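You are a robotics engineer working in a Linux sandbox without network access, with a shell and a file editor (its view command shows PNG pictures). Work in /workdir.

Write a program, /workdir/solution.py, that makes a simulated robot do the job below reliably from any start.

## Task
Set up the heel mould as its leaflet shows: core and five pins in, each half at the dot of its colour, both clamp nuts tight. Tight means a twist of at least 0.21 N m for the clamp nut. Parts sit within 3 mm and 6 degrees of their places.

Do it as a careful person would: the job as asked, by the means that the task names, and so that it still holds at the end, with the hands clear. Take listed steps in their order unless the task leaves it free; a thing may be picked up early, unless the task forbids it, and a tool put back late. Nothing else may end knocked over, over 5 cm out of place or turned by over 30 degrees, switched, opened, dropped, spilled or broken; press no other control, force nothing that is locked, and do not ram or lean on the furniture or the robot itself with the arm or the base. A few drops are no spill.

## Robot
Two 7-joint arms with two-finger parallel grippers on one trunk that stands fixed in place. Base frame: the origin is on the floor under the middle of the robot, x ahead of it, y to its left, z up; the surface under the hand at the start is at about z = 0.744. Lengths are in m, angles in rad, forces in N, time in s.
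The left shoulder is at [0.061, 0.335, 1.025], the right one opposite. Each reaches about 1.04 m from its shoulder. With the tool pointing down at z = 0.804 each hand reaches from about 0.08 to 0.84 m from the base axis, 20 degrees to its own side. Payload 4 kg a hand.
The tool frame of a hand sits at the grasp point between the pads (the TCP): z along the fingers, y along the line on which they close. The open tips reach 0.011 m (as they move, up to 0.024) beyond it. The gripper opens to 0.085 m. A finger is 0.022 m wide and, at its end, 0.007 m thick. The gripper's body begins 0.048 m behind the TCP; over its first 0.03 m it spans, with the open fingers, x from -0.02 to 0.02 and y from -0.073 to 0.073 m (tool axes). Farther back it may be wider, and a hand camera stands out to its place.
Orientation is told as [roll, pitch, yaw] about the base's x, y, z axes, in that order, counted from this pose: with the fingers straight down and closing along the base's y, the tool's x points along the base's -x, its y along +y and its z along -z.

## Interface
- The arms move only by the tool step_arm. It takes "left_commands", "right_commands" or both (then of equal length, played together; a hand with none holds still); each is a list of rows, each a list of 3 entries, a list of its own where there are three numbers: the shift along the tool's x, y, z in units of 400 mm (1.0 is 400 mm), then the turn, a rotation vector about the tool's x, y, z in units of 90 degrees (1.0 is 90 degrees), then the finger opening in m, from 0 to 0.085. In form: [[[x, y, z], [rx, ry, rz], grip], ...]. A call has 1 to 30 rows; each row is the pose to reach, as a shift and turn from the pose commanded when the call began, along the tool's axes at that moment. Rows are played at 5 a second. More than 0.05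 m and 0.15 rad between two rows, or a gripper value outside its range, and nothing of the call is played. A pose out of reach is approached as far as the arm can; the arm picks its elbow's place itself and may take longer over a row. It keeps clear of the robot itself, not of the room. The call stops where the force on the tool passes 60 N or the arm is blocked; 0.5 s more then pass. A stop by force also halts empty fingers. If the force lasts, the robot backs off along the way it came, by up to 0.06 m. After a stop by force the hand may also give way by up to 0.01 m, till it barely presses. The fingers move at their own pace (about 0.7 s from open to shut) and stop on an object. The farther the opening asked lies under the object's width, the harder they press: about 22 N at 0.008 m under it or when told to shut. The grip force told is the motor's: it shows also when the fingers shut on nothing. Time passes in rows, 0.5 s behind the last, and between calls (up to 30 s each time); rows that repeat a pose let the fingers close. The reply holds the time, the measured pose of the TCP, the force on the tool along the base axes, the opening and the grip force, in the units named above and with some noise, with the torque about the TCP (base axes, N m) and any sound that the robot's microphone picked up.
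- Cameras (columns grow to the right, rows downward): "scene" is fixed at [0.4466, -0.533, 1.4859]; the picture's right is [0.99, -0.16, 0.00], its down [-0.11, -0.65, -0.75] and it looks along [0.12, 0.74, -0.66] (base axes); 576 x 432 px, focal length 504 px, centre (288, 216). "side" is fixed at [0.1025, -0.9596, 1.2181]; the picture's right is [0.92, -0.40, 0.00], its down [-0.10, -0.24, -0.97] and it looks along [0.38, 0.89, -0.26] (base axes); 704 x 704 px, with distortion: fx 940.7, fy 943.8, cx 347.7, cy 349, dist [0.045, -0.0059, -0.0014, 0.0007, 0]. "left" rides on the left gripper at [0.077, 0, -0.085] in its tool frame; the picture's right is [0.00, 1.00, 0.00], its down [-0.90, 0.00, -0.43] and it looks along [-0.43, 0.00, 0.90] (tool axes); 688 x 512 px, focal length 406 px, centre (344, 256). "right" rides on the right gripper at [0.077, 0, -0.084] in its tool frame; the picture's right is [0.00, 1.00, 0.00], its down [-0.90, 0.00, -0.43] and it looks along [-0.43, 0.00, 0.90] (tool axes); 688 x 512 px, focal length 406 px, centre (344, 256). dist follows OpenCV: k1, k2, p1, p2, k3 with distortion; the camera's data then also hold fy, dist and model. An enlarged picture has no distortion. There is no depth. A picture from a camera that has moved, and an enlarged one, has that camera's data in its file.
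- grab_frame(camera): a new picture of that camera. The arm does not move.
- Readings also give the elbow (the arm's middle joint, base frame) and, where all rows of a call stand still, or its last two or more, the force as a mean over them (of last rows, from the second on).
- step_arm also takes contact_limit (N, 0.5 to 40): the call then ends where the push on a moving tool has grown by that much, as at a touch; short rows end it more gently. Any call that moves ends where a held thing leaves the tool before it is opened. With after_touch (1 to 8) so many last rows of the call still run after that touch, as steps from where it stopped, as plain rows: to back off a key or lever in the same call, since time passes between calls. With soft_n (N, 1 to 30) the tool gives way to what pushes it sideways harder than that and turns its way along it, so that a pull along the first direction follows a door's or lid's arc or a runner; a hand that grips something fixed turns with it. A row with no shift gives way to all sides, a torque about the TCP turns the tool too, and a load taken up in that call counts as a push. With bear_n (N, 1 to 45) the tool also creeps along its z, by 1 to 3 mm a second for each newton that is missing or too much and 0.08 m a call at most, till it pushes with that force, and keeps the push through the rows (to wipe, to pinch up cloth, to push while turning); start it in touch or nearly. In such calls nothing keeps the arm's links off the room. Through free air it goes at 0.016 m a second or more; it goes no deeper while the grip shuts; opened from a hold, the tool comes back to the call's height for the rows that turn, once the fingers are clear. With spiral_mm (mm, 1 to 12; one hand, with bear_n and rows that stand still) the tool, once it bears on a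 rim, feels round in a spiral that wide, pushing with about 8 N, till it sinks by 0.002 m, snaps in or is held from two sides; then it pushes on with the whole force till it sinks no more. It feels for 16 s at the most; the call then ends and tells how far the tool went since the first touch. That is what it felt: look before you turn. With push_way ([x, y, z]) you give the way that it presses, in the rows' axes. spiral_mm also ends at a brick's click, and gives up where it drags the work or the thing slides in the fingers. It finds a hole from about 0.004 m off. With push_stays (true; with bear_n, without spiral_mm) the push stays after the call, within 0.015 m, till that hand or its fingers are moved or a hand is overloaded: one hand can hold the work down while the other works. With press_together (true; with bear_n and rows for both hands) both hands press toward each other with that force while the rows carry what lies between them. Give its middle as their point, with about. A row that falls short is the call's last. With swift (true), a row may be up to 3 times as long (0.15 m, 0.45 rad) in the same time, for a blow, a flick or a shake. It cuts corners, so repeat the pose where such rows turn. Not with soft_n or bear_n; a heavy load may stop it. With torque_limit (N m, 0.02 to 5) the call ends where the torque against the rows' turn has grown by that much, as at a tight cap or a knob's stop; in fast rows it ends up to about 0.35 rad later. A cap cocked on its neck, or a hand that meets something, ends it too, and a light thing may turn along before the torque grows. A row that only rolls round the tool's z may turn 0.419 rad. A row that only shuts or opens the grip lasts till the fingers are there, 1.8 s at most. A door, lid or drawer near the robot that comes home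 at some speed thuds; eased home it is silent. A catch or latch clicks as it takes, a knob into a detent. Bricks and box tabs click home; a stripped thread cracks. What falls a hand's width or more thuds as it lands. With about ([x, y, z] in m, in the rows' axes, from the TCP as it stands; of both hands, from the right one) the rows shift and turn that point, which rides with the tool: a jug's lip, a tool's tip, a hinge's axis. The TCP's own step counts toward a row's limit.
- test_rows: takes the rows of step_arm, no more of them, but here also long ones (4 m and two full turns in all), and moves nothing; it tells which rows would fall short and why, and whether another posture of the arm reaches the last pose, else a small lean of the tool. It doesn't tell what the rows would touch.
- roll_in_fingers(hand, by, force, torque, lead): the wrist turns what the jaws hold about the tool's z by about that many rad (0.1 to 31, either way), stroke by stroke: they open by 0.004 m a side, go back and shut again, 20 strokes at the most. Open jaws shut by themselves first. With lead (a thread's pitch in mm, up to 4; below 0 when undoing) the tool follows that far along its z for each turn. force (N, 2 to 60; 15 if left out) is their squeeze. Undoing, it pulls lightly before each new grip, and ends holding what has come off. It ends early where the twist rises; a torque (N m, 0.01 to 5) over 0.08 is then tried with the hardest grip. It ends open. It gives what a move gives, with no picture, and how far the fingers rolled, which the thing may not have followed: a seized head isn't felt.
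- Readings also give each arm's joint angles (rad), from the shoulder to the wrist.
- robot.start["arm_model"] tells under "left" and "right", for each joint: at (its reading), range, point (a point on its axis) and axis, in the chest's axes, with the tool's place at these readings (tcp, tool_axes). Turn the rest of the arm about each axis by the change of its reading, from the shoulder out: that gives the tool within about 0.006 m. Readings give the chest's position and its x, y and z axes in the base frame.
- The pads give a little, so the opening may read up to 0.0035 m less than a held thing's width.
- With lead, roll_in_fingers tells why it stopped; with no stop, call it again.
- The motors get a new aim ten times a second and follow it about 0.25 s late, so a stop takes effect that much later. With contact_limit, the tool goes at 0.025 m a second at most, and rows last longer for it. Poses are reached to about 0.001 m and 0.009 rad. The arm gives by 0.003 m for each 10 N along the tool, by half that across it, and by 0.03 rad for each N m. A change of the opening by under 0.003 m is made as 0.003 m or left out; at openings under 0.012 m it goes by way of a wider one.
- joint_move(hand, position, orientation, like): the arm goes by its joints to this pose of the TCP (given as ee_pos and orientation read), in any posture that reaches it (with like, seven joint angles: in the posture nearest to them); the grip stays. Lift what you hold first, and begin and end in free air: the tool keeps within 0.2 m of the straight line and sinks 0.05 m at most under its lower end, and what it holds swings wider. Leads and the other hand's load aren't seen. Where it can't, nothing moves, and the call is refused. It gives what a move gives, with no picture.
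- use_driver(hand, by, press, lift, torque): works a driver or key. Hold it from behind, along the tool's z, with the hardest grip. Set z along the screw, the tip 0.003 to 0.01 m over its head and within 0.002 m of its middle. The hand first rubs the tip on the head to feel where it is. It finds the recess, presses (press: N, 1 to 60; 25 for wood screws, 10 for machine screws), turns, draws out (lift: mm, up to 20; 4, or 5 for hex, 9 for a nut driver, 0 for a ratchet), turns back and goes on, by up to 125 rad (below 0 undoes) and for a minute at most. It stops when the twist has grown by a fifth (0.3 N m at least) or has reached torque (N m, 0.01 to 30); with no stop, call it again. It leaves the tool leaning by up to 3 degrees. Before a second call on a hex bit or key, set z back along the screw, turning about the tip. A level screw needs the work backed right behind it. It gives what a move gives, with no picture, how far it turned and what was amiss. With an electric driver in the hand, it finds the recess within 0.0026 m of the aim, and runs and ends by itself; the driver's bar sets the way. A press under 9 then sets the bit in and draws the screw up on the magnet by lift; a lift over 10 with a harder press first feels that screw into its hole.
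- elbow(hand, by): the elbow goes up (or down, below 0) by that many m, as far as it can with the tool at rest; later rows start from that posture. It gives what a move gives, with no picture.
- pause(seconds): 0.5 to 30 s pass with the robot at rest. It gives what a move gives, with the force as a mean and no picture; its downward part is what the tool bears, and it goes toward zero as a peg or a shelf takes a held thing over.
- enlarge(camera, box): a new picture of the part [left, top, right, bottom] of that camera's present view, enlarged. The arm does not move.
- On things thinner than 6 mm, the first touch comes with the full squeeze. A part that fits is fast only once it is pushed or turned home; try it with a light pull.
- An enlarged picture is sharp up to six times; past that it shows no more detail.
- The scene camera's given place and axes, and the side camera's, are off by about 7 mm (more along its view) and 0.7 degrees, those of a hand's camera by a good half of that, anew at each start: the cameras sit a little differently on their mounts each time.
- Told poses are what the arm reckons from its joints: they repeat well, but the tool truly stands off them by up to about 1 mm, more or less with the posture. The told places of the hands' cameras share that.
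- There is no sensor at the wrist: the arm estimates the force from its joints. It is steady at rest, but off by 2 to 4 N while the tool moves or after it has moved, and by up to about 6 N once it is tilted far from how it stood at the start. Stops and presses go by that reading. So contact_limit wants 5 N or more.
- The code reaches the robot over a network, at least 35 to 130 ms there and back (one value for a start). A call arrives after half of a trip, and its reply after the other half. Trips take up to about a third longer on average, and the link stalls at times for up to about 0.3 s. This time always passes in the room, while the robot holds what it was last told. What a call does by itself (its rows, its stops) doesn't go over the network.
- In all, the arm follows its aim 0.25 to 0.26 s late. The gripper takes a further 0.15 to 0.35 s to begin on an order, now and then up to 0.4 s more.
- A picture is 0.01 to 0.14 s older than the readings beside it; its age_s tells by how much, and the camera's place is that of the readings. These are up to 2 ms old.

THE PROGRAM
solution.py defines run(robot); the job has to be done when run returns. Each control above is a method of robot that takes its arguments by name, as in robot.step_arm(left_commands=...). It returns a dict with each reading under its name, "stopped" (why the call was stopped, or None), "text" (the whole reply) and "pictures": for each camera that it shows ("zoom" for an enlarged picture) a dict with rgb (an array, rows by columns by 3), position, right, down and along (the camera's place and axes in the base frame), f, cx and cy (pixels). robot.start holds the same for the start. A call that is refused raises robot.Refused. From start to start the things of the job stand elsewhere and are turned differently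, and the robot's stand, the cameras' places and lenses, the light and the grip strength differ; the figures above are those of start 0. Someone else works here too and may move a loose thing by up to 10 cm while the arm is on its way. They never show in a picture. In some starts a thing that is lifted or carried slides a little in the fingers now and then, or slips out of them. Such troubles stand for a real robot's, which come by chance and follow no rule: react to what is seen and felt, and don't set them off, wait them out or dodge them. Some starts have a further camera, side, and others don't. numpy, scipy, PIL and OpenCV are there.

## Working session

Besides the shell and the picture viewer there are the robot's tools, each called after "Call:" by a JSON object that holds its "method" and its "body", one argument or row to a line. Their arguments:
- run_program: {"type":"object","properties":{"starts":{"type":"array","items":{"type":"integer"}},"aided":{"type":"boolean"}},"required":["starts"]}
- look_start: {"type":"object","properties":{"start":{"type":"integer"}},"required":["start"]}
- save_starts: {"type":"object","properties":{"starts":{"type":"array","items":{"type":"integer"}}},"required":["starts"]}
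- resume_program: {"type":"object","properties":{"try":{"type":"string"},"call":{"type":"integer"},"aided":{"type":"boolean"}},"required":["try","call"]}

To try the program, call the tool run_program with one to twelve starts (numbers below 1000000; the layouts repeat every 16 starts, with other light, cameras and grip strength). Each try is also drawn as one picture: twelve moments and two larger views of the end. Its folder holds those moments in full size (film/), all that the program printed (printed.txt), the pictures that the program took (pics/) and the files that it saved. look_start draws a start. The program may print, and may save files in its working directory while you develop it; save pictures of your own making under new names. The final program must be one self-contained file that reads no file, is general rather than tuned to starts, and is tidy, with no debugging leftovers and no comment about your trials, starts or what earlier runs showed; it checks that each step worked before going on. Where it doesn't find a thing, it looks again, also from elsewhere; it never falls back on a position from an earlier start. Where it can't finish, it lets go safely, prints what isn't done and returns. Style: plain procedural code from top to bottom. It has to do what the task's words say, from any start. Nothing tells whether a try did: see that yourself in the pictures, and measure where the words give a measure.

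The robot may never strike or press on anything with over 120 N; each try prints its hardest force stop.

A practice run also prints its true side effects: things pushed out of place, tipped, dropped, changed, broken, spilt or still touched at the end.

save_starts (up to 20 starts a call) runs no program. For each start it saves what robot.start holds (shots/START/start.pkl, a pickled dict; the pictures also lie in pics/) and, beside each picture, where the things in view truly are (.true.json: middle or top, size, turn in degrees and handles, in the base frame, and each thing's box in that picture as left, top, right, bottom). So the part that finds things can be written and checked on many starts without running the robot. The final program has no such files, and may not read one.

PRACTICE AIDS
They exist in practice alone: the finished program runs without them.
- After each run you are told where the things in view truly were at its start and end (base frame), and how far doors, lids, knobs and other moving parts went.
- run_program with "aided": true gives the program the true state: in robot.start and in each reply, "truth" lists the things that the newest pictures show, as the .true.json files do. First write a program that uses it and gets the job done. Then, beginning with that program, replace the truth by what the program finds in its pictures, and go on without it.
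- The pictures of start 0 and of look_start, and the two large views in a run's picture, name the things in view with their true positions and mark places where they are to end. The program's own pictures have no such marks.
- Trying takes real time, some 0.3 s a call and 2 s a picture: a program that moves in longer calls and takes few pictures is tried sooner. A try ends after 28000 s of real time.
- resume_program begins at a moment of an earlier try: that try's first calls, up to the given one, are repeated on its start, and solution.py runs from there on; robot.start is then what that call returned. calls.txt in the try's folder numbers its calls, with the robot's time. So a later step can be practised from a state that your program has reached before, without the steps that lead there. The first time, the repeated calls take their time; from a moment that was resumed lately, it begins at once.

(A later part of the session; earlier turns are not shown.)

```bash
cd /workdir && cat src/g_job.py src/f_handle.py
```

```text
# ---------------------------------------------------------------- the job

def thing_of(name):
    return Record(name=name, shape=SHAPES[name], pose=None, score=0.0, last_pose=None,
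                  seated=name == "base plate", tried=[])


def job_of(robot):
    things = [thing_of(name) for name in [*SHAPES, "clamp nut"] + ["pin"] * 4]
    job = Record(robot=robot, arms=[arm_of(robot.start, hand) for hand in HANDS], things=things,
                 floor=BENCH_HEIGHT, clutter=np.zeros((0, 3)), room=np.zeros((0, 3)))
    job.base, job.rack = named(job, "base plate") + named(job, "pin rack")
    return job


def step_of(name, host, place, way):
    """place: (x, y, z) on the host. way: the part's way in, as rows of x and y from its place, z and pitch."""
    path = [pose_of(MM * np.array([place[0] + x, place[1] + y, z]), (0, pitch * DEG, 0)) for x, y, z, pitch in way]
    return Record(name=name, host=host, goal=pose_of(MM * np.array(place)), path=path, thing=None,
                  height=MM * (10 if name == "clamp nut" else 1.5))


def straight(start, end):
    return [(0, 0, start, 0), (0, 0, end, 0)]


def leaflet(base, top):
    """The steps in their order. The core goes in round end first, the halves slide in from where there is room."""
    return [step_of("core", base, (0, 0, -12),
                    [(-1.5, 0, 5, 10), (-1.5, 0, -0.8, 10), (0.6, 0, -0.8, 10), (0.5, 0, -3.5, 0), (0, 0, -12, 0)]),
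            *[step_of("pin", base, (*hole, -12), straight(2.5, -4.5)) for hole in PIN_HOLES],
            step_of("chase frame", base, (0, 0, 0), straight(56.5, 0)),
            step_of("red half", base, (0, 0, 0), [(0, 1.2, 21, 0), (0, 1.2, 8, 0), (0, -0.8, 3, 0), (0, -0.8, 0, 0)]),
            step_of("blue half", base, (0, 0, 0), [(0, 2, 28.5, 0), (0, 2, 22, 0), (0, 0.1, 17, 0), (0, 0.1, 0, 0)]),
            step_of("top plate", base, (0, 0, 26), straight(56.5, 26)),
            step_of("sprue bush", top, (0, 0, 0.5), straight(16.5, 3)),
            *[step_of("clamp nut", base, (*stud, 40), straight(56.5, 48)) for stud in STUDS]]


def get_bearings(job):
    """Find the base plate, learn how the cameras sit, and map the bench."""
    for arm in job.arms:
        untwist(job, arm)
    find_base(job)
    poses = []
    for arm in job.arms:
        make_way(job, arm, job.base.pose[:3, 3] - (0, 0.12 * arm.side, 0))
        poses.append(calibrate(job, arm))
    job.base.pose = between(*poses, 0.5)
    job.floor = job.base.pose[2, 3] - PLATE_HEIGHT
    survey(job)
    for pin, seat in zip(named(job, "pin"), rack_seats(job)):
        pin.pose = seat
    return True


def fit_part(job, step):
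    """Take a step further. Tells whether its part has been seen to sit at its place."""
    thing = step.thing = next(thing for thing in named(job, step.name) if not thing.seated)
    goal = step.host.pose @ step.goal
    if thing.pose is None:
        seek(job, thing, goal)
    if not is_over(thing, goal, step.height):
        bring(job, step, goal)
    if thing.pose is not None and is_over(thing, goal, step.height):
        if thing.name == "clamp nut":
            run_down(job, thing, goal)
        thing.seated = True
    return thing.seated


def clamp(job, steps):
    """Tighten the nuts in turn. Tells whether neither gave any more."""
    return all([tighten(job, step.thing, step.host.pose @ step.goal) for step in steps[::-1]])


def empty_hands(job):
    for arm in job.arms:
        if arm.load is not None:
            put_aside(job, arm)


def withdraw(job):
    """Take both hands away from the work, the lower one first."""
    if job.base.pose is not None:
        for arm in sorted(job.arms, key=lambda arm: arm.tool[2, 3]):
            stand_by(job, arm)
    return True


def persist(job, task, *details):
    """Repeat a task, with empty hands each time, till it tells that it is done or seems hopeless."""
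    for _ in range(9):
        try:
            empty_hands(job)
            if task(job, *details):
                return True
        except (Trouble, job.robot.Refused) as trouble:
            print(f"Setback: {trouble}.")
    return False


def run(robot):
    job = job_of(robot)
    steps = leaflet(job.base, *named(job, "top plate"))
    tasks = [("finding the parts", get_bearings), *[(step.name, fit_part, step) for step in steps],
             ("tightening the nuts", clamp, steps[-2:])]
    while tasks and persist(job, *tasks[0][1:]):
        tasks.pop(0)
    if not persist(job, withdraw):
        tasks.append(("clearing the hands", withdraw))
    print("Not done: " + ", ".join(task[0] for task in tasks) + "." if tasks else "The heel mould is set up.")


# ---------------------------------------------------------------- handling the parts

THREAD_PITCH = 1.25 * MM
NUT_GAP = 0.6 * MM
TIGHT, TWIST = 0.21, 0.35


def reach_down(job, arm, tool, further=0.0):
    """Lower the open fingers around a thing, or further, to touch what it lies on. Tells whether they got there."""
    follow(job, arm, [raised(tool, HOVER - 0.015), raised(tool, -further)], 0.004, contact_limit=TOUCH)
    return arm.tool[2, 3] < tool[2, 3] + 2.5 * MM


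def lift_off(job, arm):
    follow(job, arm, [raised(arm.aim, 0.02), within_reach(arm, raised(arm.aim, HOVER))], 0.012)


def pick(job, thing, move):
    arm, hold, thing.pose = move.arm, move.hold, move.start
    make_way(job, arm, thing.pose[:3, 3])
    set_fingers(job, arm, opening_for(hold))
    travel(job, arm, raised(thing.pose @ hold.tool, HOVER))
    if not confirm(job, arm, thing):
        raise Trouble(f"the {thing.name} isn't where it was")
    thin = np.ptp(apply(thing.pose, thing.shape.corners)[:, 2]) < 8 * MM
    if reach_down(job, arm, thing.pose @ hold.tool, 2 * MM * thin):
        set_fingers(job, arm, 0.0)
    if not -min(4 * MM, hold.width / 2) < arm.width - hold.width < 3 * MM:
        set_fingers(job, arm, opening_for(hold))
        lift_off(job, arm)
        lose(thing, "wasn't caught by the fingers")
    along_pads = (inverse(thing.pose @ hold.tool) @ arm.tool)[:3, 3] * (1, 0, 1)
    arm.load, arm.grip, arm.gripped = thing, hold, arm.width
    arm.hold = hold.tool @ pose_of(along_pads)
    forget(thing)
    follow(job, arm, [raised(arm.aim, 0.03)], 0.008)


def let_go(job, arm):
    unload(arm)
    set_fingers(job, arm, arm.gripped + CLEARANCE)
    lift_off(job, arm)


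def measure_load(job, arm):
    """See how the part really sits in the fingers; it may have slid or swung between them."""
    thing, pose = arm.load, held_pose(arm)
    views = views_of_mould(job, apply(pose, thing.shape.middle), thing.shape.radius)
    pads = views[HANDS.index(arm.hand)].tool @ pose_of((0, 0, tip_reach(arm.width) - 5 * MM))
    pose = shifted(pose, -pads[:3, 1] * (inverse(pads) @ pose @ arm.grip.tool)[1, 3])
    guesses = [pads @ pose_of((4 * MM * x, 0, 4 * MM * z), (0, 8 * DEG * turn, 0)) @ inverse(pads) @ pose
               for x, z, turn in nearest_first(1, 1, 2)]
    score, pose = best_fit(views, thing.shape, guesses, bodies(job),
                           [2 * MM, 0.4 * MM, 2 * MM, 0.01, 0.05, 0.02], 2.5 * MM, pads)
    if score > LIKELY:
        arm.hold = inverse(pose) @ arm.tool


def steer(job, arm, target):
    """Bring the load to a pose as closely as the arm's small steps allow."""
    for _ in range(4):
        follow(job, arm, [target @ arm.hold], 0.003, contact_limit=TOUCH)
        if length((held_pose(arm) - target)[:2, 3]) < 0.6 * MM:
            return


def lower(job, arm, path):
    """Lead the load through the poses till it bears on something. Gives how far it stays above the last."""
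    follow(job, arm, [pose @ arm.hold for pose in path], 0.0015, contact_limit=TOUCH)
    return held_pose(arm)[2, 3] - path[-1][2, 3]


def put_in(job, arm, path):
    """Carry the load to the start of a path, lead it to the end and let go."""
    make_way(job, arm)
    travel(job, arm, raised(path[0], 0.012) @ arm.hold)
    for aside in (0, 0, 1.2 * MM, -1.2 * MM):
        measure_load(job, arm)
        arm.hold = arm.hold @ pose_of((aside, 0, 0))
        steer(job, arm, path[0])
        if lower(job, arm, path[1:]) < 2 * MM:
            let_go(job, arm)
            return
        follow(job, arm, [raised(arm.aim, (path[0] - held_pose(arm))[2, 3] + 0.006)], 0.005)
    raise Trouble(f"the {arm.load.name} won't go in")


def set_down(job, arm, rest):
    """Put the load on the bench, or a pin in the rack. It is looked for anew before it is gripped again."""
    thing = arm.load
    if thing.name == "pin" and abs(rest[2, 2]) > 0.9:
        put_in(job, arm, [raised(rest, 7 * MM), rest])
    else:
        make_way(job, arm, rest[:3, 3])
        travel(job, arm, raised(rest, 0.02) @ arm.hold)
        lower(job, arm, [raised(rest, -MM)])
        let_go(job, arm)
    forget(thing)


def put_aside(job, arm):
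    """Put the load down where it rests well, or failing that the way it hangs."""
    thing, points, hold = arm.load, obstacles(job), Record(tool=arm.hold, width=arm.gripped)
    choices = rests(job, thing, points)
    cost, rest = ranked(stances(job, thing, rest, [(arm, hold)], HOVER, points)[0] for rest in choices)[-1]
    if cost == np.inf:
        rest = shifted(held_pose(arm), (choices[-1] - held_pose(arm))[:3, 3])
        rest = raised(rest, job.floor - lowest(rest @ arm.hold, swept_boxes(arm)))
    set_down(job, arm, rest)


def press(job, arm, point):
    """Push a part home with the shut fingertips, till its top is at the point."""
    set_fingers(job, arm, 0.0)
    tips = apply(arm.aim, np.array([-np.clip(0.05 * arm.aim[2, 0], -7 * MM, 7 * MM), 2 * MM, tip_reach(0)]))
    tool = shifted(arm.aim, point - tips)
    follow(job, arm, [raised(tool, 0.04), raised(tool, 0.015)], 0.005, contact_limit=TOUCH)
    follow(job, arm, [raised(tool, -0.005)], 0.002, contact_limit=TOUCH)
    lift_off(job, arm)


def is_over(thing, goal, height):
    """Whether a part sits square over its place, and no higher above it than this."""
    shift = middle_of(thing) - apply(goal, thing.shape.middle)
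    nearest = min(twins(thing.shape, thing.pose), key=lambda twin: length(turn_between(goal, twin)))
    turn = length(turn_between(goal, nearest)[:3 if thing.shape.turns in (1, 2) else 2])
    return length(shift[:2]) < 2.4 * MM and -3 * MM < shift[2] < height and turn < 5.3 * DEG


def bring(job, step, goal):
    """Make one move with a part: to its place, or to a spot from where it can be taken there."""
    thing = step.thing
    move = plan(job, thing, step)
    pick(job, thing, move)
    if not move.final:
        set_down(job, move.arm, move.end)
        return
    twist = inverse(step.host.pose @ step.path[-1]) @ move.end
    put_in(job, move.arm, [step.host.pose @ pose @ twist for pose in step.path])
    if thing.name == "pin" or not (inspect(job, thing, goal) and is_over(thing, goal, step.height)):
        spot = apply(goal @ twist, np.r_[move.hold.spot, 0])
        press(job, move.arm, np.r_[spot[:2], apply(goal, thing.shape.corners)[:, 2].max()])
        if not inspect(job, thing, goal):
            lose(thing, "isn't at its place")


def turn_nut(job, nut, goal, angle):
    """Come down on a nut that is on its stud, turn it by an angle or till it is tight, and look at it.

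    Gives the twist that it has borne, if that stopped the turning.
    """
    holds = [hold for hold in nut.shape.holds if is_upright(hold)]
    upright = raised(goal, nut.pose[2, 3] - goal[2, 3]) @ yawed(turn_between(goal, nut.pose)[2])
    ways = [(arm, twin @ hold.tool) for arm in job.arms for twin in twins(nut.shape, upright) for hold in holds]
    arm, tool = min(ways, key=lambda way: effort(job, *way, HOVER) + length((way[0].tool - way[1])[:3, 3]))
    make_way(job, arm)
    set_fingers(job, arm, opening_for(holds[0]))
    travel(job, arm, raised(tool, HOVER))
    if not reach_down(job, arm, tool):
        raise Trouble("something is in the fingers' way at a clamp nut")
    stopped = ""
    while angle > 1.5 and not stopped:
        reply = take_readings(arm, job.robot.roll_in_fingers(hand=arm.hand, by=float(min(angle, 31)), torque=TWIST,
                                                             lead=THREAD_PITCH / MM))
        angle, stopped = angle - max(reply["fingers rolled"], 1.0), reply["stopped"] or ""
    lift_off(job, arm)
    if not inspect(job, nut, goal):
        lose(nut, "isn't on its stud")
    told = re.search(r"([0-9.]+) N m", stopped)
    return float(told[1]) if told else TWIST * ("torque asked" in stopped)


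def run_down(job, nut, goal):
    """Screw a nut down to just over the top plate; tightened alone, it would lever the plate up."""
    for _ in range(5):
        gap = nut.pose[2, 3] - goal[2, 3]
        if gap < 2 * NUT_GAP:
            return
        turn_nut(job, nut, goal, 2 * np.pi * min(gap - NUT_GAP, 0.8 * gap) / THREAD_PITCH)
    raise Trouble("a clamp nut won't run down its stud")


def tighten(job, nut, goal):
    """Twist a nut hard. Tells whether it sat on the top plate and bore the twist without turning."""
    if nut.pose is None:
        seek(job, nut, goal)
    before = nut.pose
    twist = turn_nut(job, nut, goal, 12)
    stayed = any(close_to(before, twin, MM, 8 * DEG) for twin in twins(nut.shape, nut.pose))
    return twist > 1.2 * TIGHT and stayed and is_over(nut, goal, 2.4 * MM)
```

```bash
cd /workdir && cat src/d_sight.py src/e_plan.py
```

```text
# ---------------------------------------------------------------- finding things

BENCH_HEIGHT = 0.744
STATION_END = 0.55
SURE, LIKELY = 0.78, 0.55


def look(job, arm, point=None, radius=0.0):
    """A view from the arm's camera, enlarged to show that radius around a point if one is given."""
    if point is not None:
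        camera = Record(pose=arm.tool @ arm.mount @ arm.correction, f=arm.f, centre=arm.size / 2)
        share = max(2 * radius / pixel_size(camera, point) / arm.size[1], 1 / 6)
        if share < 0.9:
            size = np.rint(share * arm.size)
            corner = np.clip(np.rint(project(camera, point) - size / 2), 0, arm.size - size)
            reply = job.robot.enlarge(camera=arm.hand, box=[int(v) for v in (*corner, *(corner + size))])
            return view_of(reply["pictures"]["zoom"], arm, arm.width)
    return view_of(job.robot.grab_frame(camera=arm.hand)["pictures"][arm.hand], arm, arm.width)


def overhead(arm, point, way):
    """A pose from which the camera looks straight down on a point; it rides on the outer side if way is 1."""
    return within_reach(arm, gazing(arm, point, 0.42, way * arm.side * 90 * DEG, 0))


def find_base(job):
    """Look for the base plate from where the hands are, then from over the bench."""
    moves = [(arm, arm.tool) for arm in job.arms]
    moves += [(arm, overhead(arm, (x, arm.tool[1, 3], job.floor), -1)) for x in (0.6, 0.45) for arm in job.arms]
    for arm, pose in moves:
        approach(job, arm, pose)
        for score, found in detect(look(job, arm), job.base.shape, job.floor, [], 0.01)[:1]:
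            if score > LIKELY:
                job.base.pose = found
                return
    raise Trouble("the base plate is nowhere to be seen")


def calibrate(job, arm):
    """Look at the base plate from all round, to learn how the camera truly sits on the hand."""
    shape, centre = job.base.shape, job.base.pose[:3, 3]
    home = np.arctan2(*(arm.shoulder - centre)[1::-1])
    marks = MM * np.array([(x, y, 0) for x in (-95, 95) for y in (-65, 65)] + [(x, y, 54) for x, y in STUDS])
    sightings, spread = [], [0.01] * 3 + [0.02] * 3
    for bearing, aside, back in ((-50, 0, 28), (-135, -18, 5), (135, 0, -8), (50, 18, 5)):
        lean = yawed(home) @ pose_of(turn=(aside * DEG, back * DEG, 0))
        approach(job, arm, within_reach(arm, pose_of(centre) @ lean
                                      @ gazing(arm, (0, 0, 0), 0.29, bearing * DEG, 15 * DEG, -10 * DEG)))
        view = look(job, arm)
        starts = (slide(view, shape, raised(job.base.pose, 0.012 * z), [], 0.04)[1] for z, in nearest_first(2))
        score, pose = best_fit([view], shape, (fit([view], shape, start, [], spread, 6 * MM) for start in starts),
                               [], spread, 2 * MM)
        if score > LIKELY:
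            sightings.append((view, project(view, apply(pose, marks))))
    if len(sightings) < 3:
        raise Trouble(f"the {arm.hand} camera can't make out the base plate")

    def unpacked(values):
        return pose_of(values[:3], values[3:6]), job.base.pose @ pose_of(values[6:9], values[9] * UP)

    def misfit(values):
        correction, base = unpacked(values)
        for view, _ in sightings:
            view.pose = view.told @ correction
        return np.concatenate([(project(view, apply(base, marks)) - pixels).ravel() for view, pixels in sightings]
                              + [30 * values[:6]])

    arm.correction, base = unpacked(least_squares(misfit, np.zeros(10), loss="soft_l1", x_scale=0.01).x)
    return base


def notice(job, arm, things):
    """Look for the things from where the arm is, enlarging whatever may be one of them."""
    view = look(job, arm)
    for thing in things:
        if thing.score > SURE:
            continue
        others = bodies(job, thing)
        for score, pose in detect(view, thing.shape, job.floor, others)[:3]:
            if thing.score < SURE and score > max(0.25, thing.score - 0.25):
                spot = apply(pose, thing.shape.anchor[0])
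                score, pose = match(look(job, arm, spot, 2 * thing.shape.radius), thing.shape, spot, job.floor, others)
                if score > max(thing.score, LIKELY):
                    thing.score, thing.pose = score, pose
    return view


def clutter_in(job, views):
    """Points over whatever else stands on the bench.

    Small things are taken as 5 cm high, large ones as rising steeply away from the robot, like the leaflet.
    """
    cell = 5 * MM
    grid = np.stack(np.meshgrid(np.arange(0.2, 1.1, cell), np.arange(-0.7, 0.7, cell), job.floor, indexing="ij"),
                    axis=-1)[:, :, 0]
    bare, known = np.zeros((2, *grid.shape[:2]), bool)
    for view in views:
        pixels = project(view, grid)
        seen = in_picture(view, pixels) & ~sample(grown(silhouette(view, [(view.fingers, view.tool)]), 8), pixels)
        bare |= seen & sample(cv2.medianBlur(mask_of(view, "bench").astype(np.uint8), 7) > 0, pixels)
        known |= seen & sample(grown(silhouette(view, bodies(job)), 2), pixels)
    covered = ~bare & ~known & (np.cumsum(bare, axis=0) > 4)
    covered = cv2.morphologyEx(covered.astype(np.uint8), cv2.MORPH_OPEN, disc(3))
    _, labels, figures, _ = cv2.connectedComponentsWithStats(covered)
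    large = (covered > 0) & (figures[labels, cv2.CC_STAT_AREA] * cell ** 2 > 0.02)
    ramp = np.minimum(1.9 * cell * np.cumsum(np.cumsum(large, axis=0) > 0, axis=0), 0.3)
    heights = np.maximum(ramp, 0.05 * ((covered > 0) & ~large))
    tops = (grid + heights[..., None] * UP)[:, ::2][(heights[:, ::2] > 0) & (heights[:, ::2] < 0.3)]
    ends = grid[::3][abs(abs(outward(job, job.arms[0], grid[::3])) - STATION_END) < cell / 2]
    walls = [ends + height * UP for height in np.arange(0, 0.5, 0.02)]
    return np.vstack([tops, *walls]), grid[~grown(~bare & ~known, 6)]


def missing(job):
    """The things to look for on the bench; a pin is among them only once it has gone astray."""
    return [thing for thing in job.things if thing.pose is None and (thing.name != "pin" or thing.last_pose is not None)]


def survey(job):
    """Go over the whole bench with both cameras, for the things whose places aren't known."""
    things, views = missing(job), []
    for arm in job.arms[::-1]:
        make_way(job, arm)
        set_fingers(job, arm, FULL_OPENING)
        for out, way in ((0.06, -1), (0.25, -1), (0.3, 1)):
            approach(job, arm, overhead(arm, job.base.pose[:3, 3] + (-0.02, arm.side * out, -PLATE_HEIGHT), way))
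            views.append(notice(job, arm, things))
    job.clutter, job.room = clutter_in(job, views)


def rack_seats(job):
    """The poses of pins in those holes of the rack in which none is known to stand."""
    seats = [job.rack.pose @ pose_of(MM * np.r_[hole, 5]) for hole in RACK_HOLES if job.rack.pose is not None]
    pins = [pose for shape, pose in bodies(job) if shape is SHAPES["pin"]]
    return [seat for seat in seats if all(length((pin - seat)[:3, 3]) > 5 * MM for pin in pins)]


def fingers_in(views):
    return [(view.fingers, view.tool) for view in views]


def views_of_mould(job, point, radius):
    """Both cameras' views of a place at the mould, each set right by the base plate that it shows."""
    views = [look(job, arm, point, 0.085) for arm in job.arms]
    loads = [(arm.load.shape, held_pose(arm)) for arm in job.arms if arm.load is not None]
    others = bodies(job, job.base) + fingers_in(views) + loads
    for i, arm in enumerate(job.arms):
        sight = (job.base.pose - views[i].pose)[:3, 3]
        seen, axes = job.base.pose, shifted(views[i].pose, sight)
        for span in (0.014 * length(sight), 2 * MM):
            seen = fit([views[i]], job.base.shape, seen, others, [span, span, 0.7 * MM] + [0.001] * 3, span, axes)
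        if radius < 0.03:
            views[i] = look(job, arm, point, radius + 0.015)
        views[i].pose, views[i].tool = job.base.pose @ inverse(seen) @ [views[i].pose, views[i].tool]
    return views


def joint_rating(views, shape, pose, others):
    scores, shares = np.transpose([rating(view, shape, pose, others) for view in views])
    return scores @ shares / max(shares.sum(), 0.3)


def nearest_first(*limits):
    """All rows of whole numbers within these limits either way, the smallest first."""
    return sorted(product(*(range(-limit, limit + 1) for limit in limits)), key=length)


def best_fit(views, shape, guesses, others, spread, span, axes=None):
    """The (score, pose) of the fit from the first guess, unless that is in doubt and another is clearly better."""
    found, others = [], others + fingers_in(views)
    for guess in guesses:
        pose = fit(views, shape, guess, others, spread, span, axes)
        found.append((joint_rating(views, shape, pose, others), pose))
        if found[-1][0] > SURE + 0.1 * (len(found) > 1):
            break
    return max(found, key=lambda entry: entry[0] + 0.08 * (entry is found[0]))


def inspect(job, thing, place):
    """Look for a part at a place on the mould or in the rack, or a little above it. Tells whether it is there."""
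    views = views_of_mould(job, apply(place, thing.shape.middle), thing.shape.radius)
    tip = 2 * MM / thing.shape.radius
    if thing.name == "clamp nut":
        guesses = [raised(place, height * MM) @ yawed(turn * DEG)
                   for height in range(0, 10, 2) for turn in range(0, 51, 13)]
    else:
        guesses = [raised(place, 2 * MM * z) @ pose_of(turn=(tip * x, tip * y, 0))
                   for x, y, z in nearest_first(*((1, 2, 4) if thing.shape.turns else (0, 0, 4))) if z >= 0]
    score, pose = best_fit(views, thing.shape, guesses, bodies(job, thing), [MM] * 3 + [max(0.02, 0.4 * tip)] * 2 + [0.04], 1.5 * MM)
    if score > LIKELY:
        thing.score, thing.pose = score, pose
    return score > LIKELY


def confirm(job, arm, thing):
    """Measure a thing's place anew, as it may have been moved. Tells whether it is still there."""
    view = look(job, arm, middle_of(thing), thing.shape.radius + 0.02)
    guesses = [shifted(thing.pose, (2.5 * MM * x, 2.5 * MM * y, 0)) for x, y in nearest_first(1, 1)]
    thing.score, pose = best_fit([view], thing.shape, guesses, bodies(job, thing), level_spread(thing.shape), 2.5 * MM)
    if thing.score > LIKELY:
        thing.pose = pose
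    else:
        forget(thing)
    return thing.pose is not None


def look_down(job, point):
    """Bring a camera over a point. Gives its arm."""
    arm = max(job.arms, key=lambda arm: outward(job, arm, point))
    make_way(job, arm)
    approach(job, arm, overhead(arm, np.r_[point[:2], job.floor], 1 if outward(job, arm, point) > 0.25 else -1))
    set_fingers(job, arm, FULL_OPENING)
    return arm


def look_around(job, point):
    """Look down on a place: check the loose things round it, and look for all that are missing."""
    arm = look_down(job, point)
    for thing in job.things:
        if not thing.seated and thing.pose is not None and thing.name != "pin":
            if length((middle_of(thing) - point)[:2]) < 0.1 + thing.shape.radius / 2:
                confirm(job, arm, thing)
    notice(job, arm, missing(job))


def count_pins(job):
    """See which holes of the rack still hold a pin."""
    pins = [pin for pin in named(job, "pin") if not pin.seated]
    for pin in pins:
        forget(pin)
    for arm in job.arms:
        stand_by(job, arm)
    for seat in rack_seats(job):
        if pins and inspect(job, pins[-1], seat):
            pins.pop()


def height_map(job):
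    """The height of whatever is known to stand on the bench, in cells of 2 mm."""
    heights = np.full((800, 700), job.floor, np.float32)
    points = obstacles(job)
    columns, rows = np.clip(np.rint(cell_of(points)), 0, (699, 799)).astype(int).T
    np.maximum.at(heights, (rows, columns), points[:, 2])
    return cv2.erode(cv2.dilate(heights, None), None)


def cell_of(points):
    return (points[:, :2] + (0, 0.8)) / (2 * MM)


def settled(heights, shape, pose):
    """The pose in which a part comes to lie if it is let down here, or None if it would tumble on."""
    for _ in range(3):
        middle, points = apply(pose, shape.middle), apply(pose, shape.skin[shape.normals @ pose[2, :3] < -0.4])
        depths = np.c_[(points - middle)[:, :2], sample(heights, cell_of(points)) - points[:, 2]]
        planes = ConvexHull(np.vstack([depths, -UP]), qhull_options="QJ").equations
        planes = planes[planes[:, 2] > 1e-3]
        plane = planes[np.argmax(planes[:, 3] / planes[:, 2])]
        if plane[2] < 0.7:
            return None
        turn = np.cross(UP, plane[:3])
        pose = pose_of(middle - plane[3] / plane[2] * UP, turn) @ shifted(pose, -middle)
        if length(turn) < 0.03:
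            break
    return pose


def find_lodged(job, thing, views, centre):
    """Try the part as it would settle at each spot round the centre, and keep what the views bear out best."""
    shape, heights = thing.shape, height_map(job)
    coloured = grown(mask_of(views[0], shape.colour), 0.012 / pixel_size(views[0], centre))
    trials = [pose for tilt in shape.tilts for pose in trial_poses(shape, tilt)
              if shape.radius < 0.04 or any(close_to(pose, twin, np.inf, 60 * DEG) for twin in twins(shape, thing.last_pose))]

    def nudged(pose, span):
        pose = settled(heights, shape, pose)
        if pose is None:
            return 0.0, None
        return slide(views[0], shape, pose, bodies_near(bodies(job), pose[:3, 3], shape.radius + 0.01), span)

    guesses = [shifted(pose, centre + (0.016 * x, 0.016 * y, 0)) for x, y in nearest_first(6, 6)[:129] for pose in trials]
    guesses = [nudged(pose, 0.009) for pose in guesses
               if sample(coloured, project(views[0], apply(pose, shape.corners))).mean() > 0.9]
    guesses = ranked(nudged(pose, 0.004) for likeness, pose in ranked(guesses)[:150] if likeness > 0)[:40]
    for pose in [pose for likeness, pose in guesses if likeness > 0]:
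        score, pose = best_fit(views, shape, [pose], bodies(job), [3 * MM] * 3 + [0.05, 0.05, 0.1], 2 * MM + 2 * grain_of(shape))
        score *= colouring(views[0], shape, pose, bodies(job))
        if score > max(thing.score, LIKELY):
            thing.score, thing.pose = score, pose


def find_streak(job, pin, views, centre):
    """Find a pin, however it stands or lies, as a row of spots in free air where every view shows something thin."""
    steps = np.arange(-0.1, 0.1, 1.2 * MM)
    points = np.stack(np.meshgrid(centre[0] + steps, centre[1] + steps, np.arange(1.2, 31, 1.2) * MM), -1).reshape(-1, 3)
    points[:, 2] += sample(cv2.dilate(height_map(job), None), cell_of(points))
    for view in views:
        plain = cv2.medianBlur(view.image.astype(np.uint8), 2 * int(6 * MM / pixel_size(view, centre)) + 1)
        thin = grown(length(view.image - plain) > 5 + 0.06 * length(plain), 0.8 * MM / pixel_size(view, centre))
        points = points[sample(thin, project(view, points)) & (points[:, 2] < job.floor + 0.07)]
    tree = cKDTree(points)
    count, labels = connected_components(tree.sparse_distance_matrix(tree, 2.5 * MM))
    for cluster in (points[labels == label] for label in range(count) if (labels == label).sum() > 40):
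        middle, (variances, axes) = cluster.mean(0), np.linalg.eigh(np.cov(cluster.T))
        score = 1 - abs(np.sqrt(12 * variances[2]) / 0.028 - 1) - np.sqrt(variances[1]) / 0.01
        if score > max(pin.score, LIKELY):
            x, y, z = axes[:, 2]
            pose = pose_of(middle) @ yawed(np.arctan2(y, x)) @ pose_of(turn=(0, np.arccos(z), 0)) @ pose_of(-pin.shape.middle)
            lying = settled(height_map(job), pin.shape, pose) if abs(z) < 0.15 else None
            pin.score, pin.pose = score, pose if lying is None else lying


def find_fallen(job, thing):
    """Look from three sides for a part that may have come down on other things, near where it was last."""
    centre = apply(thing.last_pose, thing.shape.middle) * (1, 1, 0) + (job.floor + 0.02) * UP
    arm, radius = look_down(job, centre), 0.09 + thing.shape.radius
    views, home = [look(job, arm, centre, radius)], np.arctan2(*(arm.shoulder - centre)[1::-1])
    for bearing in (home - 65 * DEG, home + 65 * DEG):
        approach(job, arm, within_reach(arm, gazing(arm, centre, 0.34, bearing, 28 * DEG)))
        views.append(look(job, arm, centre, radius))
    (find_streak if thing.name == "pin" else find_lodged)(job, thing, views, centre)


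def seek(job, thing, goal):
    """Find a thing again: at its place, near where it was last, or anywhere on the bench."""
    if thing.last_pose is not None:
        last = apply(thing.last_pose, thing.shape.middle)
        if length((last - apply(goal, thing.shape.middle))[:2]) < 0.03:
            for arm in job.arms:
                stand_by(job, arm)
            if inspect(job, thing, goal):
                return
        look_around(job, last)
    if thing.pose is None and thing.name == "pin":
        count_pins(job)
    if thing.pose is None and thing.last_pose is not None:
        find_fallen(job, thing)
    if thing.pose is None:
        survey(job)
    if thing.pose is None:
        job.things.sort(key=lambda other: other is thing)
        raise Trouble(f"the {thing.name} is nowhere to be seen")


# ---------------------------------------------------------------- choosing a grip

HOVER = 0.055
CLEARANCE = 9 * MM


def opening_for(hold):
    return hold.width + CLEARANCE


def is_upright(hold):
    return hold.tool[2, 2] < -0.999


def effort(job, arm, tool, rise):
    """The cost of having the tool at a pose and of rising from it; infinite where the arm can't."""
    out = outward(job, arm, apply(tool, np.array([[0, 0, 0], [0, 0, -WRIST_TO_TCP]])))
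    if abs(tool[2, 1]) > 0.55 or tool[2, 2] > -0.2 or out.min() < -0.15 or out.max() > STATION_END - 0.06:
        return np.inf
    watched_from = (np.cos(112 * DEG), -arm.side * np.sin(112 * DEG))
    return (strain(arm, tool) + strain(arm, raised(tool, rise)) + np.arccos(-tool[2, 2].clip(-1, 1)) / (20 * DEG)
            + 10 * abs(tool[2, 1]) + 0.3 * (tool[:2, 0] @ watched_from) ** 2 + 0.15 * (1 - arm.side * tool[1, 0]))


def crowding(job, points, tool, opening):
    """The cost of having the open gripper this near to the points; infinite where it would touch."""
    boxes = gripper_boxes(opening)
    bottom = lowest(tool, boxes[:6])
    if bottom < job.floor + 0.4 * MM or lowest(tool, boxes[6:]) < job.floor + 8 * MM:
        return np.inf
    room = gaps(points[points[:, 2] > bottom - 0.4 * MM], tool, boxes)
    room = min(room[:6].min(), room[6:].min() / 3)
    return 5 * max(1 - room / (5 * MM), 0) ** 2 if room > 0.8 * MM else np.inf


def stances(job, thing, pose, grips, rise, points):
    """For each (arm, hold) grip, the (cost, twin pose) of the best way to stand with the part at a pose."""
    points = points[length(points[:, :2] - pose[:2, 3]) < 0.15 + 2 * (points[:, 2] - job.floor)]
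    poses, found = twins(thing.shape, pose), []
    for arm, hold in grips:
        best = (np.inf, None)
        for cost, twin in ranked((effort(job, arm, twin @ hold.tool, rise), twin) for twin in poses)[::-1]:
            if cost < best[0]:
                cost += crowding(job, points, twin @ hold.tool, opening_for(hold))
                best = (cost, twin) if cost < best[0] else best
        found.append(best)
    return found


def rests(job, thing, points):
    """Poses in which a part can be put down: at a few roomy spots before the mould, a pin also in the rack."""
    room = cKDTree(points[:, :2]).query(job.room[:, :2])[0] - thing.shape.radius
    merit = np.minimum(room, 0.07) - 0.2 * length(job.room[:, :2] - job.base.pose[:2, 3] * (0.7, 0.5))
    spots = []
    for spot in job.room[np.argsort(-merit)][np.sort(-merit) < 0.2 - merit.max()]:
        if len(spots) < 4 and all(length(spot - other) > 0.08 for other in spots):
            spots.append(spot)
    seats = [raised(seat, 6.5 * MM) for seat in rack_seats(job) if thing.name == "pin"]
    return seats + [shifted(resting(thing.shape, tilt, yaw), spot) for spot in spots
                    for tilt in thing.shape.tilts if sum(tilt) <= 90 for yaw in yaws_of(thing.shape, tilt, 30 * DEG)]


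def plan(job, thing, step):
    """The next move for a part: straight to its place, or else to a spot where it can be gripped anew.

    Grips that were tried on it before count as dearer, so that one that fails isn't repeated for ever.
    """
    points = obstacles(job, thing)
    grips = [(arm, hold) for arm in job.arms for hold in thing.shape.holds]
    taking = [(cost + 0.5 * thing.tried.count(i), twin)
              for i, (cost, twin) in enumerate(stances(job, thing, thing.pose, grips, HOVER, points))]
    rise = step.path[0][2, 3] - step.path[-1][2, 3] + 0.01
    placing = stances(job, thing, step.host.pose @ step.path[-1], grips, rise, points)
    lead_in = step.host.pose @ step.path[0] @ inverse(step.host.pose @ step.path[-1])
    placing = [(cost if end is None else cost + strain(arm, lead_in @ end @ hold.tool), end)
               for (cost, end), (arm, hold) in zip(placing, grips)]
    if step.name == "clamp nut":
        placing = [entry if is_upright(hold) else (np.inf, None) for entry, (_, hold) in zip(placing, grips)]
    moves = [Record(cost=taking[i][0] + cost, grip=i, end=end, final=True) for i, (cost, end) in enumerate(placing)]
    if min(move.cost for move in moves) > 5:
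        firsts, lasts = ([i for i, (cost, _) in enumerate(found) if cost < np.inf] for found in (taking, placing))
        for rest in rests(job, thing, points):
            onward = stances(job, thing, rest, [grips[i] for i in lasts], HOVER, points)
            onward = min([40] + [cost + placing[i][0] for i, (cost, _) in zip(lasts, onward)])
            ends = stances(job, thing, rest, [grips[i] for i in firsts], HOVER, points)
            moves += [Record(cost=2 + taking[i][0] + cost + onward, grip=i, end=end, final=False)
                      for i, (cost, end) in zip(firsts, ends)]
    move = min(moves, key=lambda move: move.cost)
    if move.cost == np.inf:
        raise Trouble(f"there is no way to grip the {thing.name} where it is")
    thing.tried.append(move.grip)
    (move.arm, move.hold), move.start = grips[move.grip], taking[move.grip][1]
    return move
```

```bash
cd /workdir && cat src/a_shapes.py
```

```text
"""Set up the heel mould: core, five pins, chase frame, two halves, top plate, bush, two nuts.

Things are found by fitting their edges to pictures from the hand cameras. Poses are 4 x 4
matrices in the robot's base frame, in metres; drawings of the parts are in millimetres.
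"""
import re
from itertools import product
from types import SimpleNamespace as Record

import cv2
import numpy as np
from scipy.optimize import least_squares
from scipy.sparse.csgraph import connected_components
from scipy.spatial import ConvexHull, cKDTree
from scipy.spatial.transform import Rotation

MM = 0.001
DEG = np.pi / 180
HANDS = ("left", "right")
UP = np.array([0.0, 0.0, 1.0])


# ---------------------------------------------------------------- poses

def pose_of(shift=(0, 0, 0), turn=(0, 0, 0)):
    pose = np.eye(4)
    pose[:3, :3] = cv2.Rodrigues(np.array(turn, float))[0]
    pose[:3, 3] = shift
    return pose


def yawed(angle):
    return pose_of(turn=(0, 0, angle))


def shifted(pose, shift):
    return pose_of(shift) @ pose


def raised(pose, height):
    return shifted(pose, height * UP)


def inverse(pose):
    return np.linalg.inv(pose)


def apply(pose, points):
    return points @ pose[:3, :3].T + pose[:3, 3]


def turn_between(a, b):
    """Rotation vector, in the axes of pose a, that turns a into b."""
    return Rotation.from_matrix(a[:3, :3].T @ b[:3, :3]).as_rotvec()


def length(vectors):
    return np.linalg.norm(vectors, axis=-1)


def unit(vectors):
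    return vectors / (length(vectors)[..., None] + 1e-12)


DOWN = pose_of(turn=(0, np.pi, 0))
SIDEWAYS = pose_of(turn=(np.pi / 2, 0, 0))


# ---------------------------------------------------------------- drawings of the parts
# The mould's frame: origin on top of the base plate, x towards the pocket's round end,
# y towards the blue dot. Every other part has its origin on its underside.

PLATE_HEIGHT = 22.2 * MM
PIN_HOLES = [(-20.3, 17.6), (-20.3, -17.6), (22.0, 0.0), (11.5, 16.3), (11.5, -16.3)]
STUDS = [(65.0, 0.0), (-65.0, 0.0)]
RACK_HOLES = [(32.0 * i, 0.0) for i in range(-2, 3)]


def circle(radius, x=0.0, y=0.0, corners=24):
    angles = np.arange(corners) * 2 * np.pi / corners
    return np.c_[x + radius * np.cos(angles), y + radius * np.sin(angles)]


def mirrored(half):
    return np.array(list(half) + [(x, -y) for x, y in half[::-1] if y], float)


def slab(x, y, cut_x=0.0, cut_y=0.0):
    corners = [(x, y - cut_y), (x - cut_x, y), (cut_x - x, y), (-x, y - cut_y)]
    return mirrored(list(dict.fromkeys(corners)))


def line(outline, z, pitch=4.0):
    """Points along a closed outline, each with its direction."""
    rows = []
    for a, b in zip(outline, np.roll(outline, -1, axis=0)):
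        count = max(1, int(length(b - a) / pitch))
        rows += [[*(a + (b - a) * (i + 0.5) / count), z, *unit(b - a), 0] for i in range(count)]
    return np.array(rows)


def rim(radius, z, x=0.0, y=0.0):
    return line(circle(radius * 1.008, x, y), z)[::1 if radius > 8 else 2]


def solid_of(corners):
    planes = np.unique(ConvexHull(corners).equations.round(6), axis=0)
    return Record(corners=corners, planes=planes)


def skin_of(outline, low, high):
    """Points on the faces of a convex prism, each with its outward normal."""
    pitch = min(3.0, np.ptp(outline, axis=0).min() / 3)
    border = line(outline, 0, 3.0)
    outward = np.c_[border[:, 4], -border[:, 3], border[:, 5]]
    outward *= np.sign(((border[:, :2] - outline.mean(0)) * outward[:, :2]).sum(1))[:, None]
    rows = [np.c_[border[:, :3] + z * UP, outward]
            for z in np.linspace(low, high, int((high - low) / 5) + 2)]
    xs, ys = (np.arange(a + pitch / 2, b, pitch) for a, b in zip(outline.min(0), outline.max(0)))
    contour = outline.astype(np.float32)
    inner = [(x, y) for x in xs for y in ys if cv2.pointPolygonTest(contour, (x, y), True) > 0.5]
    rows += [np.array([(x, y, z, 0, 0, way) for x, y in inner]) for z, way in ((low, -1), (high, 1))]
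    return np.vstack(rows)


def tip_reach(opening):
    """How far the fingertips stand beyond the TCP; they swing on links 57 mm long."""
    return np.sqrt(0.057 ** 2 - (opening / 2 - 0.006) ** 2) - 0.033


def holds_at(x, y, level, width, leans=(0, 6, 12, 20, 30), flips=(0, 180), side=DOWN, aside=None):
    """Grips that close along the part's y, turned by the flips and leaning either way.

    The fingertips' leading corner comes down to the level, so far aside of (x, y).
    """
    holds = []
    for flip in flips:
        for lean in sorted({way * lean for lean in leans for way in (-1, 1)}):
            corner = -np.copysign(MM, lean)
            offset = aside or np.interp(abs(lean), (0, 10, 20, 30, 45, 60, 90), (11, 8, 5, 4, 4, -1, -7))
            tool = (pose_of(MM * np.array([x, y, level])) @ yawed(flip * DEG) @ side
                    @ pose_of((corner * offset, 0, 0), (0, lean * DEG, 0))
                    @ pose_of((-corner * 11, 0, -tip_reach(width * MM))))
            holds.append(Record(tool=tool, width=width * MM, spot=(x * MM, y * MM)))
    return holds


def shape_of(colour, prisms, lines, anchor, posts=(), dots=(), turns=1, reversible=False, tilts=((0, 0),), holds=()):
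    """A part's model.

    prisms: convex (outline, low, high). lines: its edges. posts: upright cylinders or corners
    (x, y, radius, low, high). anchor: (point, colour, radius) of a patch that is easy to spot.
    dots: (point, colour). turns: its symmetry about z, 0 if round. reversible: the same upside
    down. tilts: angles about x or y at which it can rest. holds: the ways to grip it.
    """
    prisms = [(np.array(outline, float), low, high) for outline, low, high in prisms]
    solids = [solid_of(MM * np.array([(x, y, z) for x, y in outline for z in (low, high)]))
              for outline, low, high in prisms]
    corners = np.vstack([solid.corners for solid in solids])
    middle = (corners.min(0) + corners.max(0)) / 2
    skin = np.vstack([skin_of(*prism) for prism in prisms])
    edges = np.vstack(lines)
    return Record(colour=colour, solids=solids, corners=corners, middle=middle,
                  radius=length(corners - middle).max(), skin=MM * skin[:, :3], normals=skin[:, 3:],
                  edges=np.c_[MM * edges[:, :3], edges[:, 3:]], posts=MM * np.array(posts),
                  anchor=(MM * np.array(anchor[0]), anchor[1], MM * anchor[2]),
                  dots=[(MM * np.array(point), shade) for point, shade in dots],
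                  turns=turns, reversible=reversible, tilts=tilts, holds=holds, lying=None)


def base_shape():
    outline = slab(105, 75, 8, 8)
    bolts = [(circle(6, x, y, 6), 0, 4) for x in (-92, 92) for y in (-61, 61)]
    studs = [(circle(radius, x, y, 12), low, high) for x, y in STUDS
             for radius, low, high in ((5.6, 0, 24), (4.1, 24, 54))]
    return shape_of(
        "grey", [(outline, -22, 0)] + bolts + studs,
        [line(outline, 0, 8), rim(4, 0, 0, 64), rim(4, 0, 0, -64)]
        + [rim(3.4, 0, x, y) for x, y in PIN_HOLES] + [rim(2.9, 54, x, y) for x, y in STUDS],
        ((0, -64, 0), "red", 4), dots=[((0, -64, 0), "red"), ((0, 64, 0), "blue")])


def core_shape():
    outline = mirrored([(-21.3, 11.85), (-1.0, 12.7), (5.4, 11.75), (10.1, 9.05), (13.15, 4.85), (14.15, 0)])
    face = mirrored([(-19.25, 10.75), (-1.3, 11.5), (4.35, 10.65), (8.5, 8.2), (11.2, 4.4), (12.1, 0)])
    return shape_of(
        "brass", [(outline, 1.75, 24.25), (face, 0, 26)],
        [line(face, 26, 2), line(outline, 24.25, 2), line(outline, 1.75, 2)],
        ((-3.5, 0, 15), "brass", 15), posts=[(-21.3, y, 0, 2, 24) for y in (-11.85, 11.85)],
        reversible=True, tilts=((0, 0), (90, 0), (0, -90)),
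        holds=holds_at(-3, 0, 14, 25.4) + holds_at(-3, 0, 6, 25.4, (45, 90))
        + holds_at(-3.6, 0, 8, 35.4, (0, 12, 30, 45, 90), (90, 270))
        + holds_at(-3.6, -5, 13, 26, (0, 20, 90), (0,), SIDEWAYS))


def pin_shape():
    """A pin that lies looks thinner, as its flanks mirror the ground, and is gripped no deeper than it is thick."""
    holds = holds_at(0, 0, 21, 4, flips=(0,))
    for lean in (45, 60, 90):
        holds += holds_at(0, 0, 26 - 22 * np.sin(lean * DEG), 4, (lean,), (0,), aside=22 * np.cos(lean * DEG) - 1.4)
    for x in (-9.5, 0, 9.5):
        holds += holds_at(x, -1.4, 15, 30, (0,), (0,), SIDEWAYS)
    anchor = (0, 0, 15), "grey", 8
    pin = shape_of(
        "grey", [(circle(2, corners=12), 0.7, 29.3), (circle(1.3, corners=12), 0, 30)],
        [rim(1.3, 0), line(circle(2), 0.7), rim(2, 29.3), rim(1.3, 30)],
        anchor, posts=[(0, 0, 2, 1, 29)], turns=0, reversible=True, tilts=((0, 90),), holds=holds)
    pin.lying = shape_of("grey", [(circle(1.4, corners=12), 0.7, 29.3)], [rim(1.3, 0.7), rim(1.3, 29.3)],
                         anchor, posts=[(0, 0, 1.4, 1, 29)])
    return pin


def frame_shape():
    outline = slab(82.1, 51.8, 30.1, 21.8)
    end = mirrored([(82.1, 30), (52, 51.8), (43.6, 51.8)])
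    bar = np.array([(-43.6, 40.6), (43.6, 40.6), (43.6, 51.8), (-43.6, 51.8)])
    return shape_of(
        "blue", [(piece * side, 0, 13) for piece in (end, bar) for side in (-1, 1)],
        [line(outline, 13, 5), line(outline, 0, 8), line(slab(43.6, 40.6), 0, 6)]
        + [rim(5.9, 13, x, y) for x, y in STUDS],
        ((0, 0, 10), "blue", 75), turns=2,
        holds=holds_at(0, 46.2, 2, 11.2, leans=(0, 6, 12, 20)))


def half_shape(colour, side):
    arc = [(4.5 + 25.4 * np.sin(a), 25.4 * np.cos(a)) for a in np.linspace(0, np.pi / 2, 7)]
    cavity = [(-30.2, 23.6)] + arc
    outline = [(-30.2, 0)] + cavity + [(42.8, 0), (42.8, 39.7), (-42.8, 39.7), (-42.8, 0)]
    pieces = [[a, b, (b[0], 39.7), (a[0], 39.7)] for a, b in zip(cavity[:4], cavity[1:5])]
    pieces += [[a, b, (42.8, b[1]), (42.8, a[1])] for a, b in zip(cavity[4:], cavity[5:])]
    pieces += [[cavity[4], (42.8, cavity[4][1]), (42.8, 39.7), (cavity[4][0], 39.7)],
               [(-42.8, 0), (-30.2, 0), (-30.2, 39.7), (-42.8, 39.7)]]
    outline = np.array(outline) * (1, side)
    dot = (0, 32.6 * side, 26)
    return shape_of(
        "grey", [(np.array(piece) * (1, side), 0, 26) for piece in pieces],
        [line(outline, 26, 3), line(outline, 0, 9), rim(4, 26, *dot[:2])],
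        (dot, colour, 4), dots=[(dot, colour)],
        holds=holds_at(-4.4, 32.3 * side, 15.5, 15) + holds_at(-36.5, 7 * side, 8, 12.6, flips=(90, 270)))


def top_shape():
    outline = slab(82.1, 29.1, 10.1, 10.1)
    return shape_of(
        "grey", [(outline, 0, 14)],
        [line(outline, 14), line(outline, 0, 12), rim(7.4, 14)] + [rim(5.75, 14, x, y) for x, y in STUDS],
        ((0, 0, 14), "grey", 40), turns=2, holds=holds_at(0, 0, 2.5, 58.2, leans=(0, 6, 12, 20)))


def bush_shape():
    return shape_of(
        "brass", [(circle(4.8), 0, 1.2), (circle(6), 1.2, 13.5), (circle(13), 13.5, 24.4), (circle(11.8), 24.4, 25.6)],
        [rim(4.8, 0), rim(6, 13.5), rim(13, 13.5), rim(13, 24.4), rim(11.8, 25.6), rim(5.6, 25.6)],
        ((0, 0, 16), "brass", 13), posts=[(0, 0, 6, 1.2, 13.5), (0, 0, 13, 13.5, 24.4)],
        turns=0, tilts=((0, 0), (0, 61), (0, 90), (0, 180)),
        holds=holds_at(0, 0, 15, 26, (0, 10, 20, 30, 45, 60, 90), (0,))
        + holds_at(0, 0, 24, 26, (0, 20, 45), (0,), np.eye(4)))


def nut_shape():
    angles = np.arange(56) * 2 * np.pi / 56
    outline = circle(1, corners=56) * (14.02 + 1.05 * np.cos(7 * angles))[:, None]
    return shape_of(
        "red", [(circle(9), 0, 4), (circle(14.6), 4, 18)], [line(outline, 18), line(outline, 4)[::2], rim(4.32, 18), rim(9, 0)],
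        ((0, 0, 13), "red", 14), turns=7, tilts=((0, 0), (0, -90), (0, 180)),
        holds=holds_at(0, 0, 6, 29.4, (0, 6, 12, 20, 30, 45, 90)) + holds_at(0, 0, 17, 29.4, (0, 45), side=np.eye(4)))


def rack_shape():
    return shape_of(
        "wood", [(slab(80, 15), 0, 16)],
        [line(slab(80, 15), 16), line(slab(80, 15), 0, 8)] + [rim(3.25, 16, x, y) for x, y in RACK_HOLES],
        ((0, 0, 12), "wood", 55), turns=2)


def stand_shape():
    return shape_of(
        "wood", [(slab(20, 20), 0, 20)], [line(slab(20, 20), 20), line(slab(20, 20), 0, 8), rim(7, 20)],
        ((0, 0, 12), "wood", 22), turns=4)


SHAPES = {"base plate": base_shape(), "pin rack": rack_shape(), "chase frame": frame_shape(),
          "red half": half_shape("red", -1), "blue half": half_shape("blue", 1),
          "top plate": top_shape(), "bush stand": stand_shape(), "clamp nut": nut_shape(),
          "sprue bush": bush_shape(), "core": core_shape(), "pin": pin_shape()}


def resting(shape, tilt, yaw):
    """Pose of a part that rests on the plane z = 0 with its middle over the origin."""
    pose = yawed(yaw) @ pose_of(turn=np.r_[tilt, 0] * DEG)
    return shifted(pose, -np.r_[apply(pose, shape.middle)[:2], apply(pose, shape.corners)[:, 2].min()])


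def yaws_of(shape, tilt, step):
    """Angles about the vertical, a step apart, at which a part that rests at this tilt looks different."""
    turns = shape.turns if sum(tilt) % 180 == 0 else 1
    return np.arange(0, 2 * np.pi / turns, step) if turns else [0]


def twins(shape, pose):
    """The poses in which a part looks and fits the same."""
    count = shape.turns or 24
    flip = pose_of(2 * shape.middle * UP, (np.pi, 0, 0))
    return [side @ yawed(2 * np.pi * i / count) for side in [pose, pose @ flip][:1 + shape.reversible] for i in range(count)]


def gripper_boxes(opening):
    """(low, high) corners in the tool frame: six boxes of the fingers, then the hand."""
    gap, tip = opening / 2 / MM, tip_reach(opening) / MM
    finger = [((-11, gap, tip - 38), (11, gap + 7, tip)),
              ((-8, gap + 7, tip - 38), (8, gap + 14, tip - 6)),
              ((-17, max(gap - 12, min(gap, 6)), -50), (17, min(gap + 42, 76), tip - 38))]
    other = [((x0, -y1, z0), (x1, -y0, z1)) for (x0, y0, z0), (x1, y1, z1) in finger]
    hand = [((-20, -74, -100), (20, 74, -48)), ((-40, -40, -300), (40, 40, -98)),
            ((35, -15, -125), (92, 15, -83)), ((35, -15, -125), (100, 15, -98)),
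            ((-56, -15, -123), (-30, 15, -83)), ((30, -49, -175), (83, 49, -138))]
    return MM * np.array(finger + other + hand)


def fingers_shape(opening):
    """What the fingers hide in a picture: pad, back and links, as outlines from the fingertip's inner edge."""
    inner = max(-12, min(0, 6 - opening / 2 / MM))
    pieces = [(11.8, [(-0.5, 0.8), (7.8, 0.8), (7.8, -38), (-0.5, -38)]),
              (8.5, [(7, -5), (10, -5), (15, -11), (15, -38), (7, -38)]),
              (18, [(inner, -37), (24, -37), (40, -62), (inner, -62)])]
    solids = [solid_of(MM * np.array([(x, side * y, z) for x in (-width, width) for y, z in outline])
                       + (0, side * opening / 2, tip_reach(opening))) for width, outline in pieces for side in (-1, 1)]
    return Record(solids=solids, middle=np.zeros(3), radius=0.1)


def box_corners(boxes):
    picks = np.array([(i, j, k) for i in (0, 1) for j in (0, 1) for k in (0, 1)])
    return boxes[:, picks, (0, 1, 2)]
```

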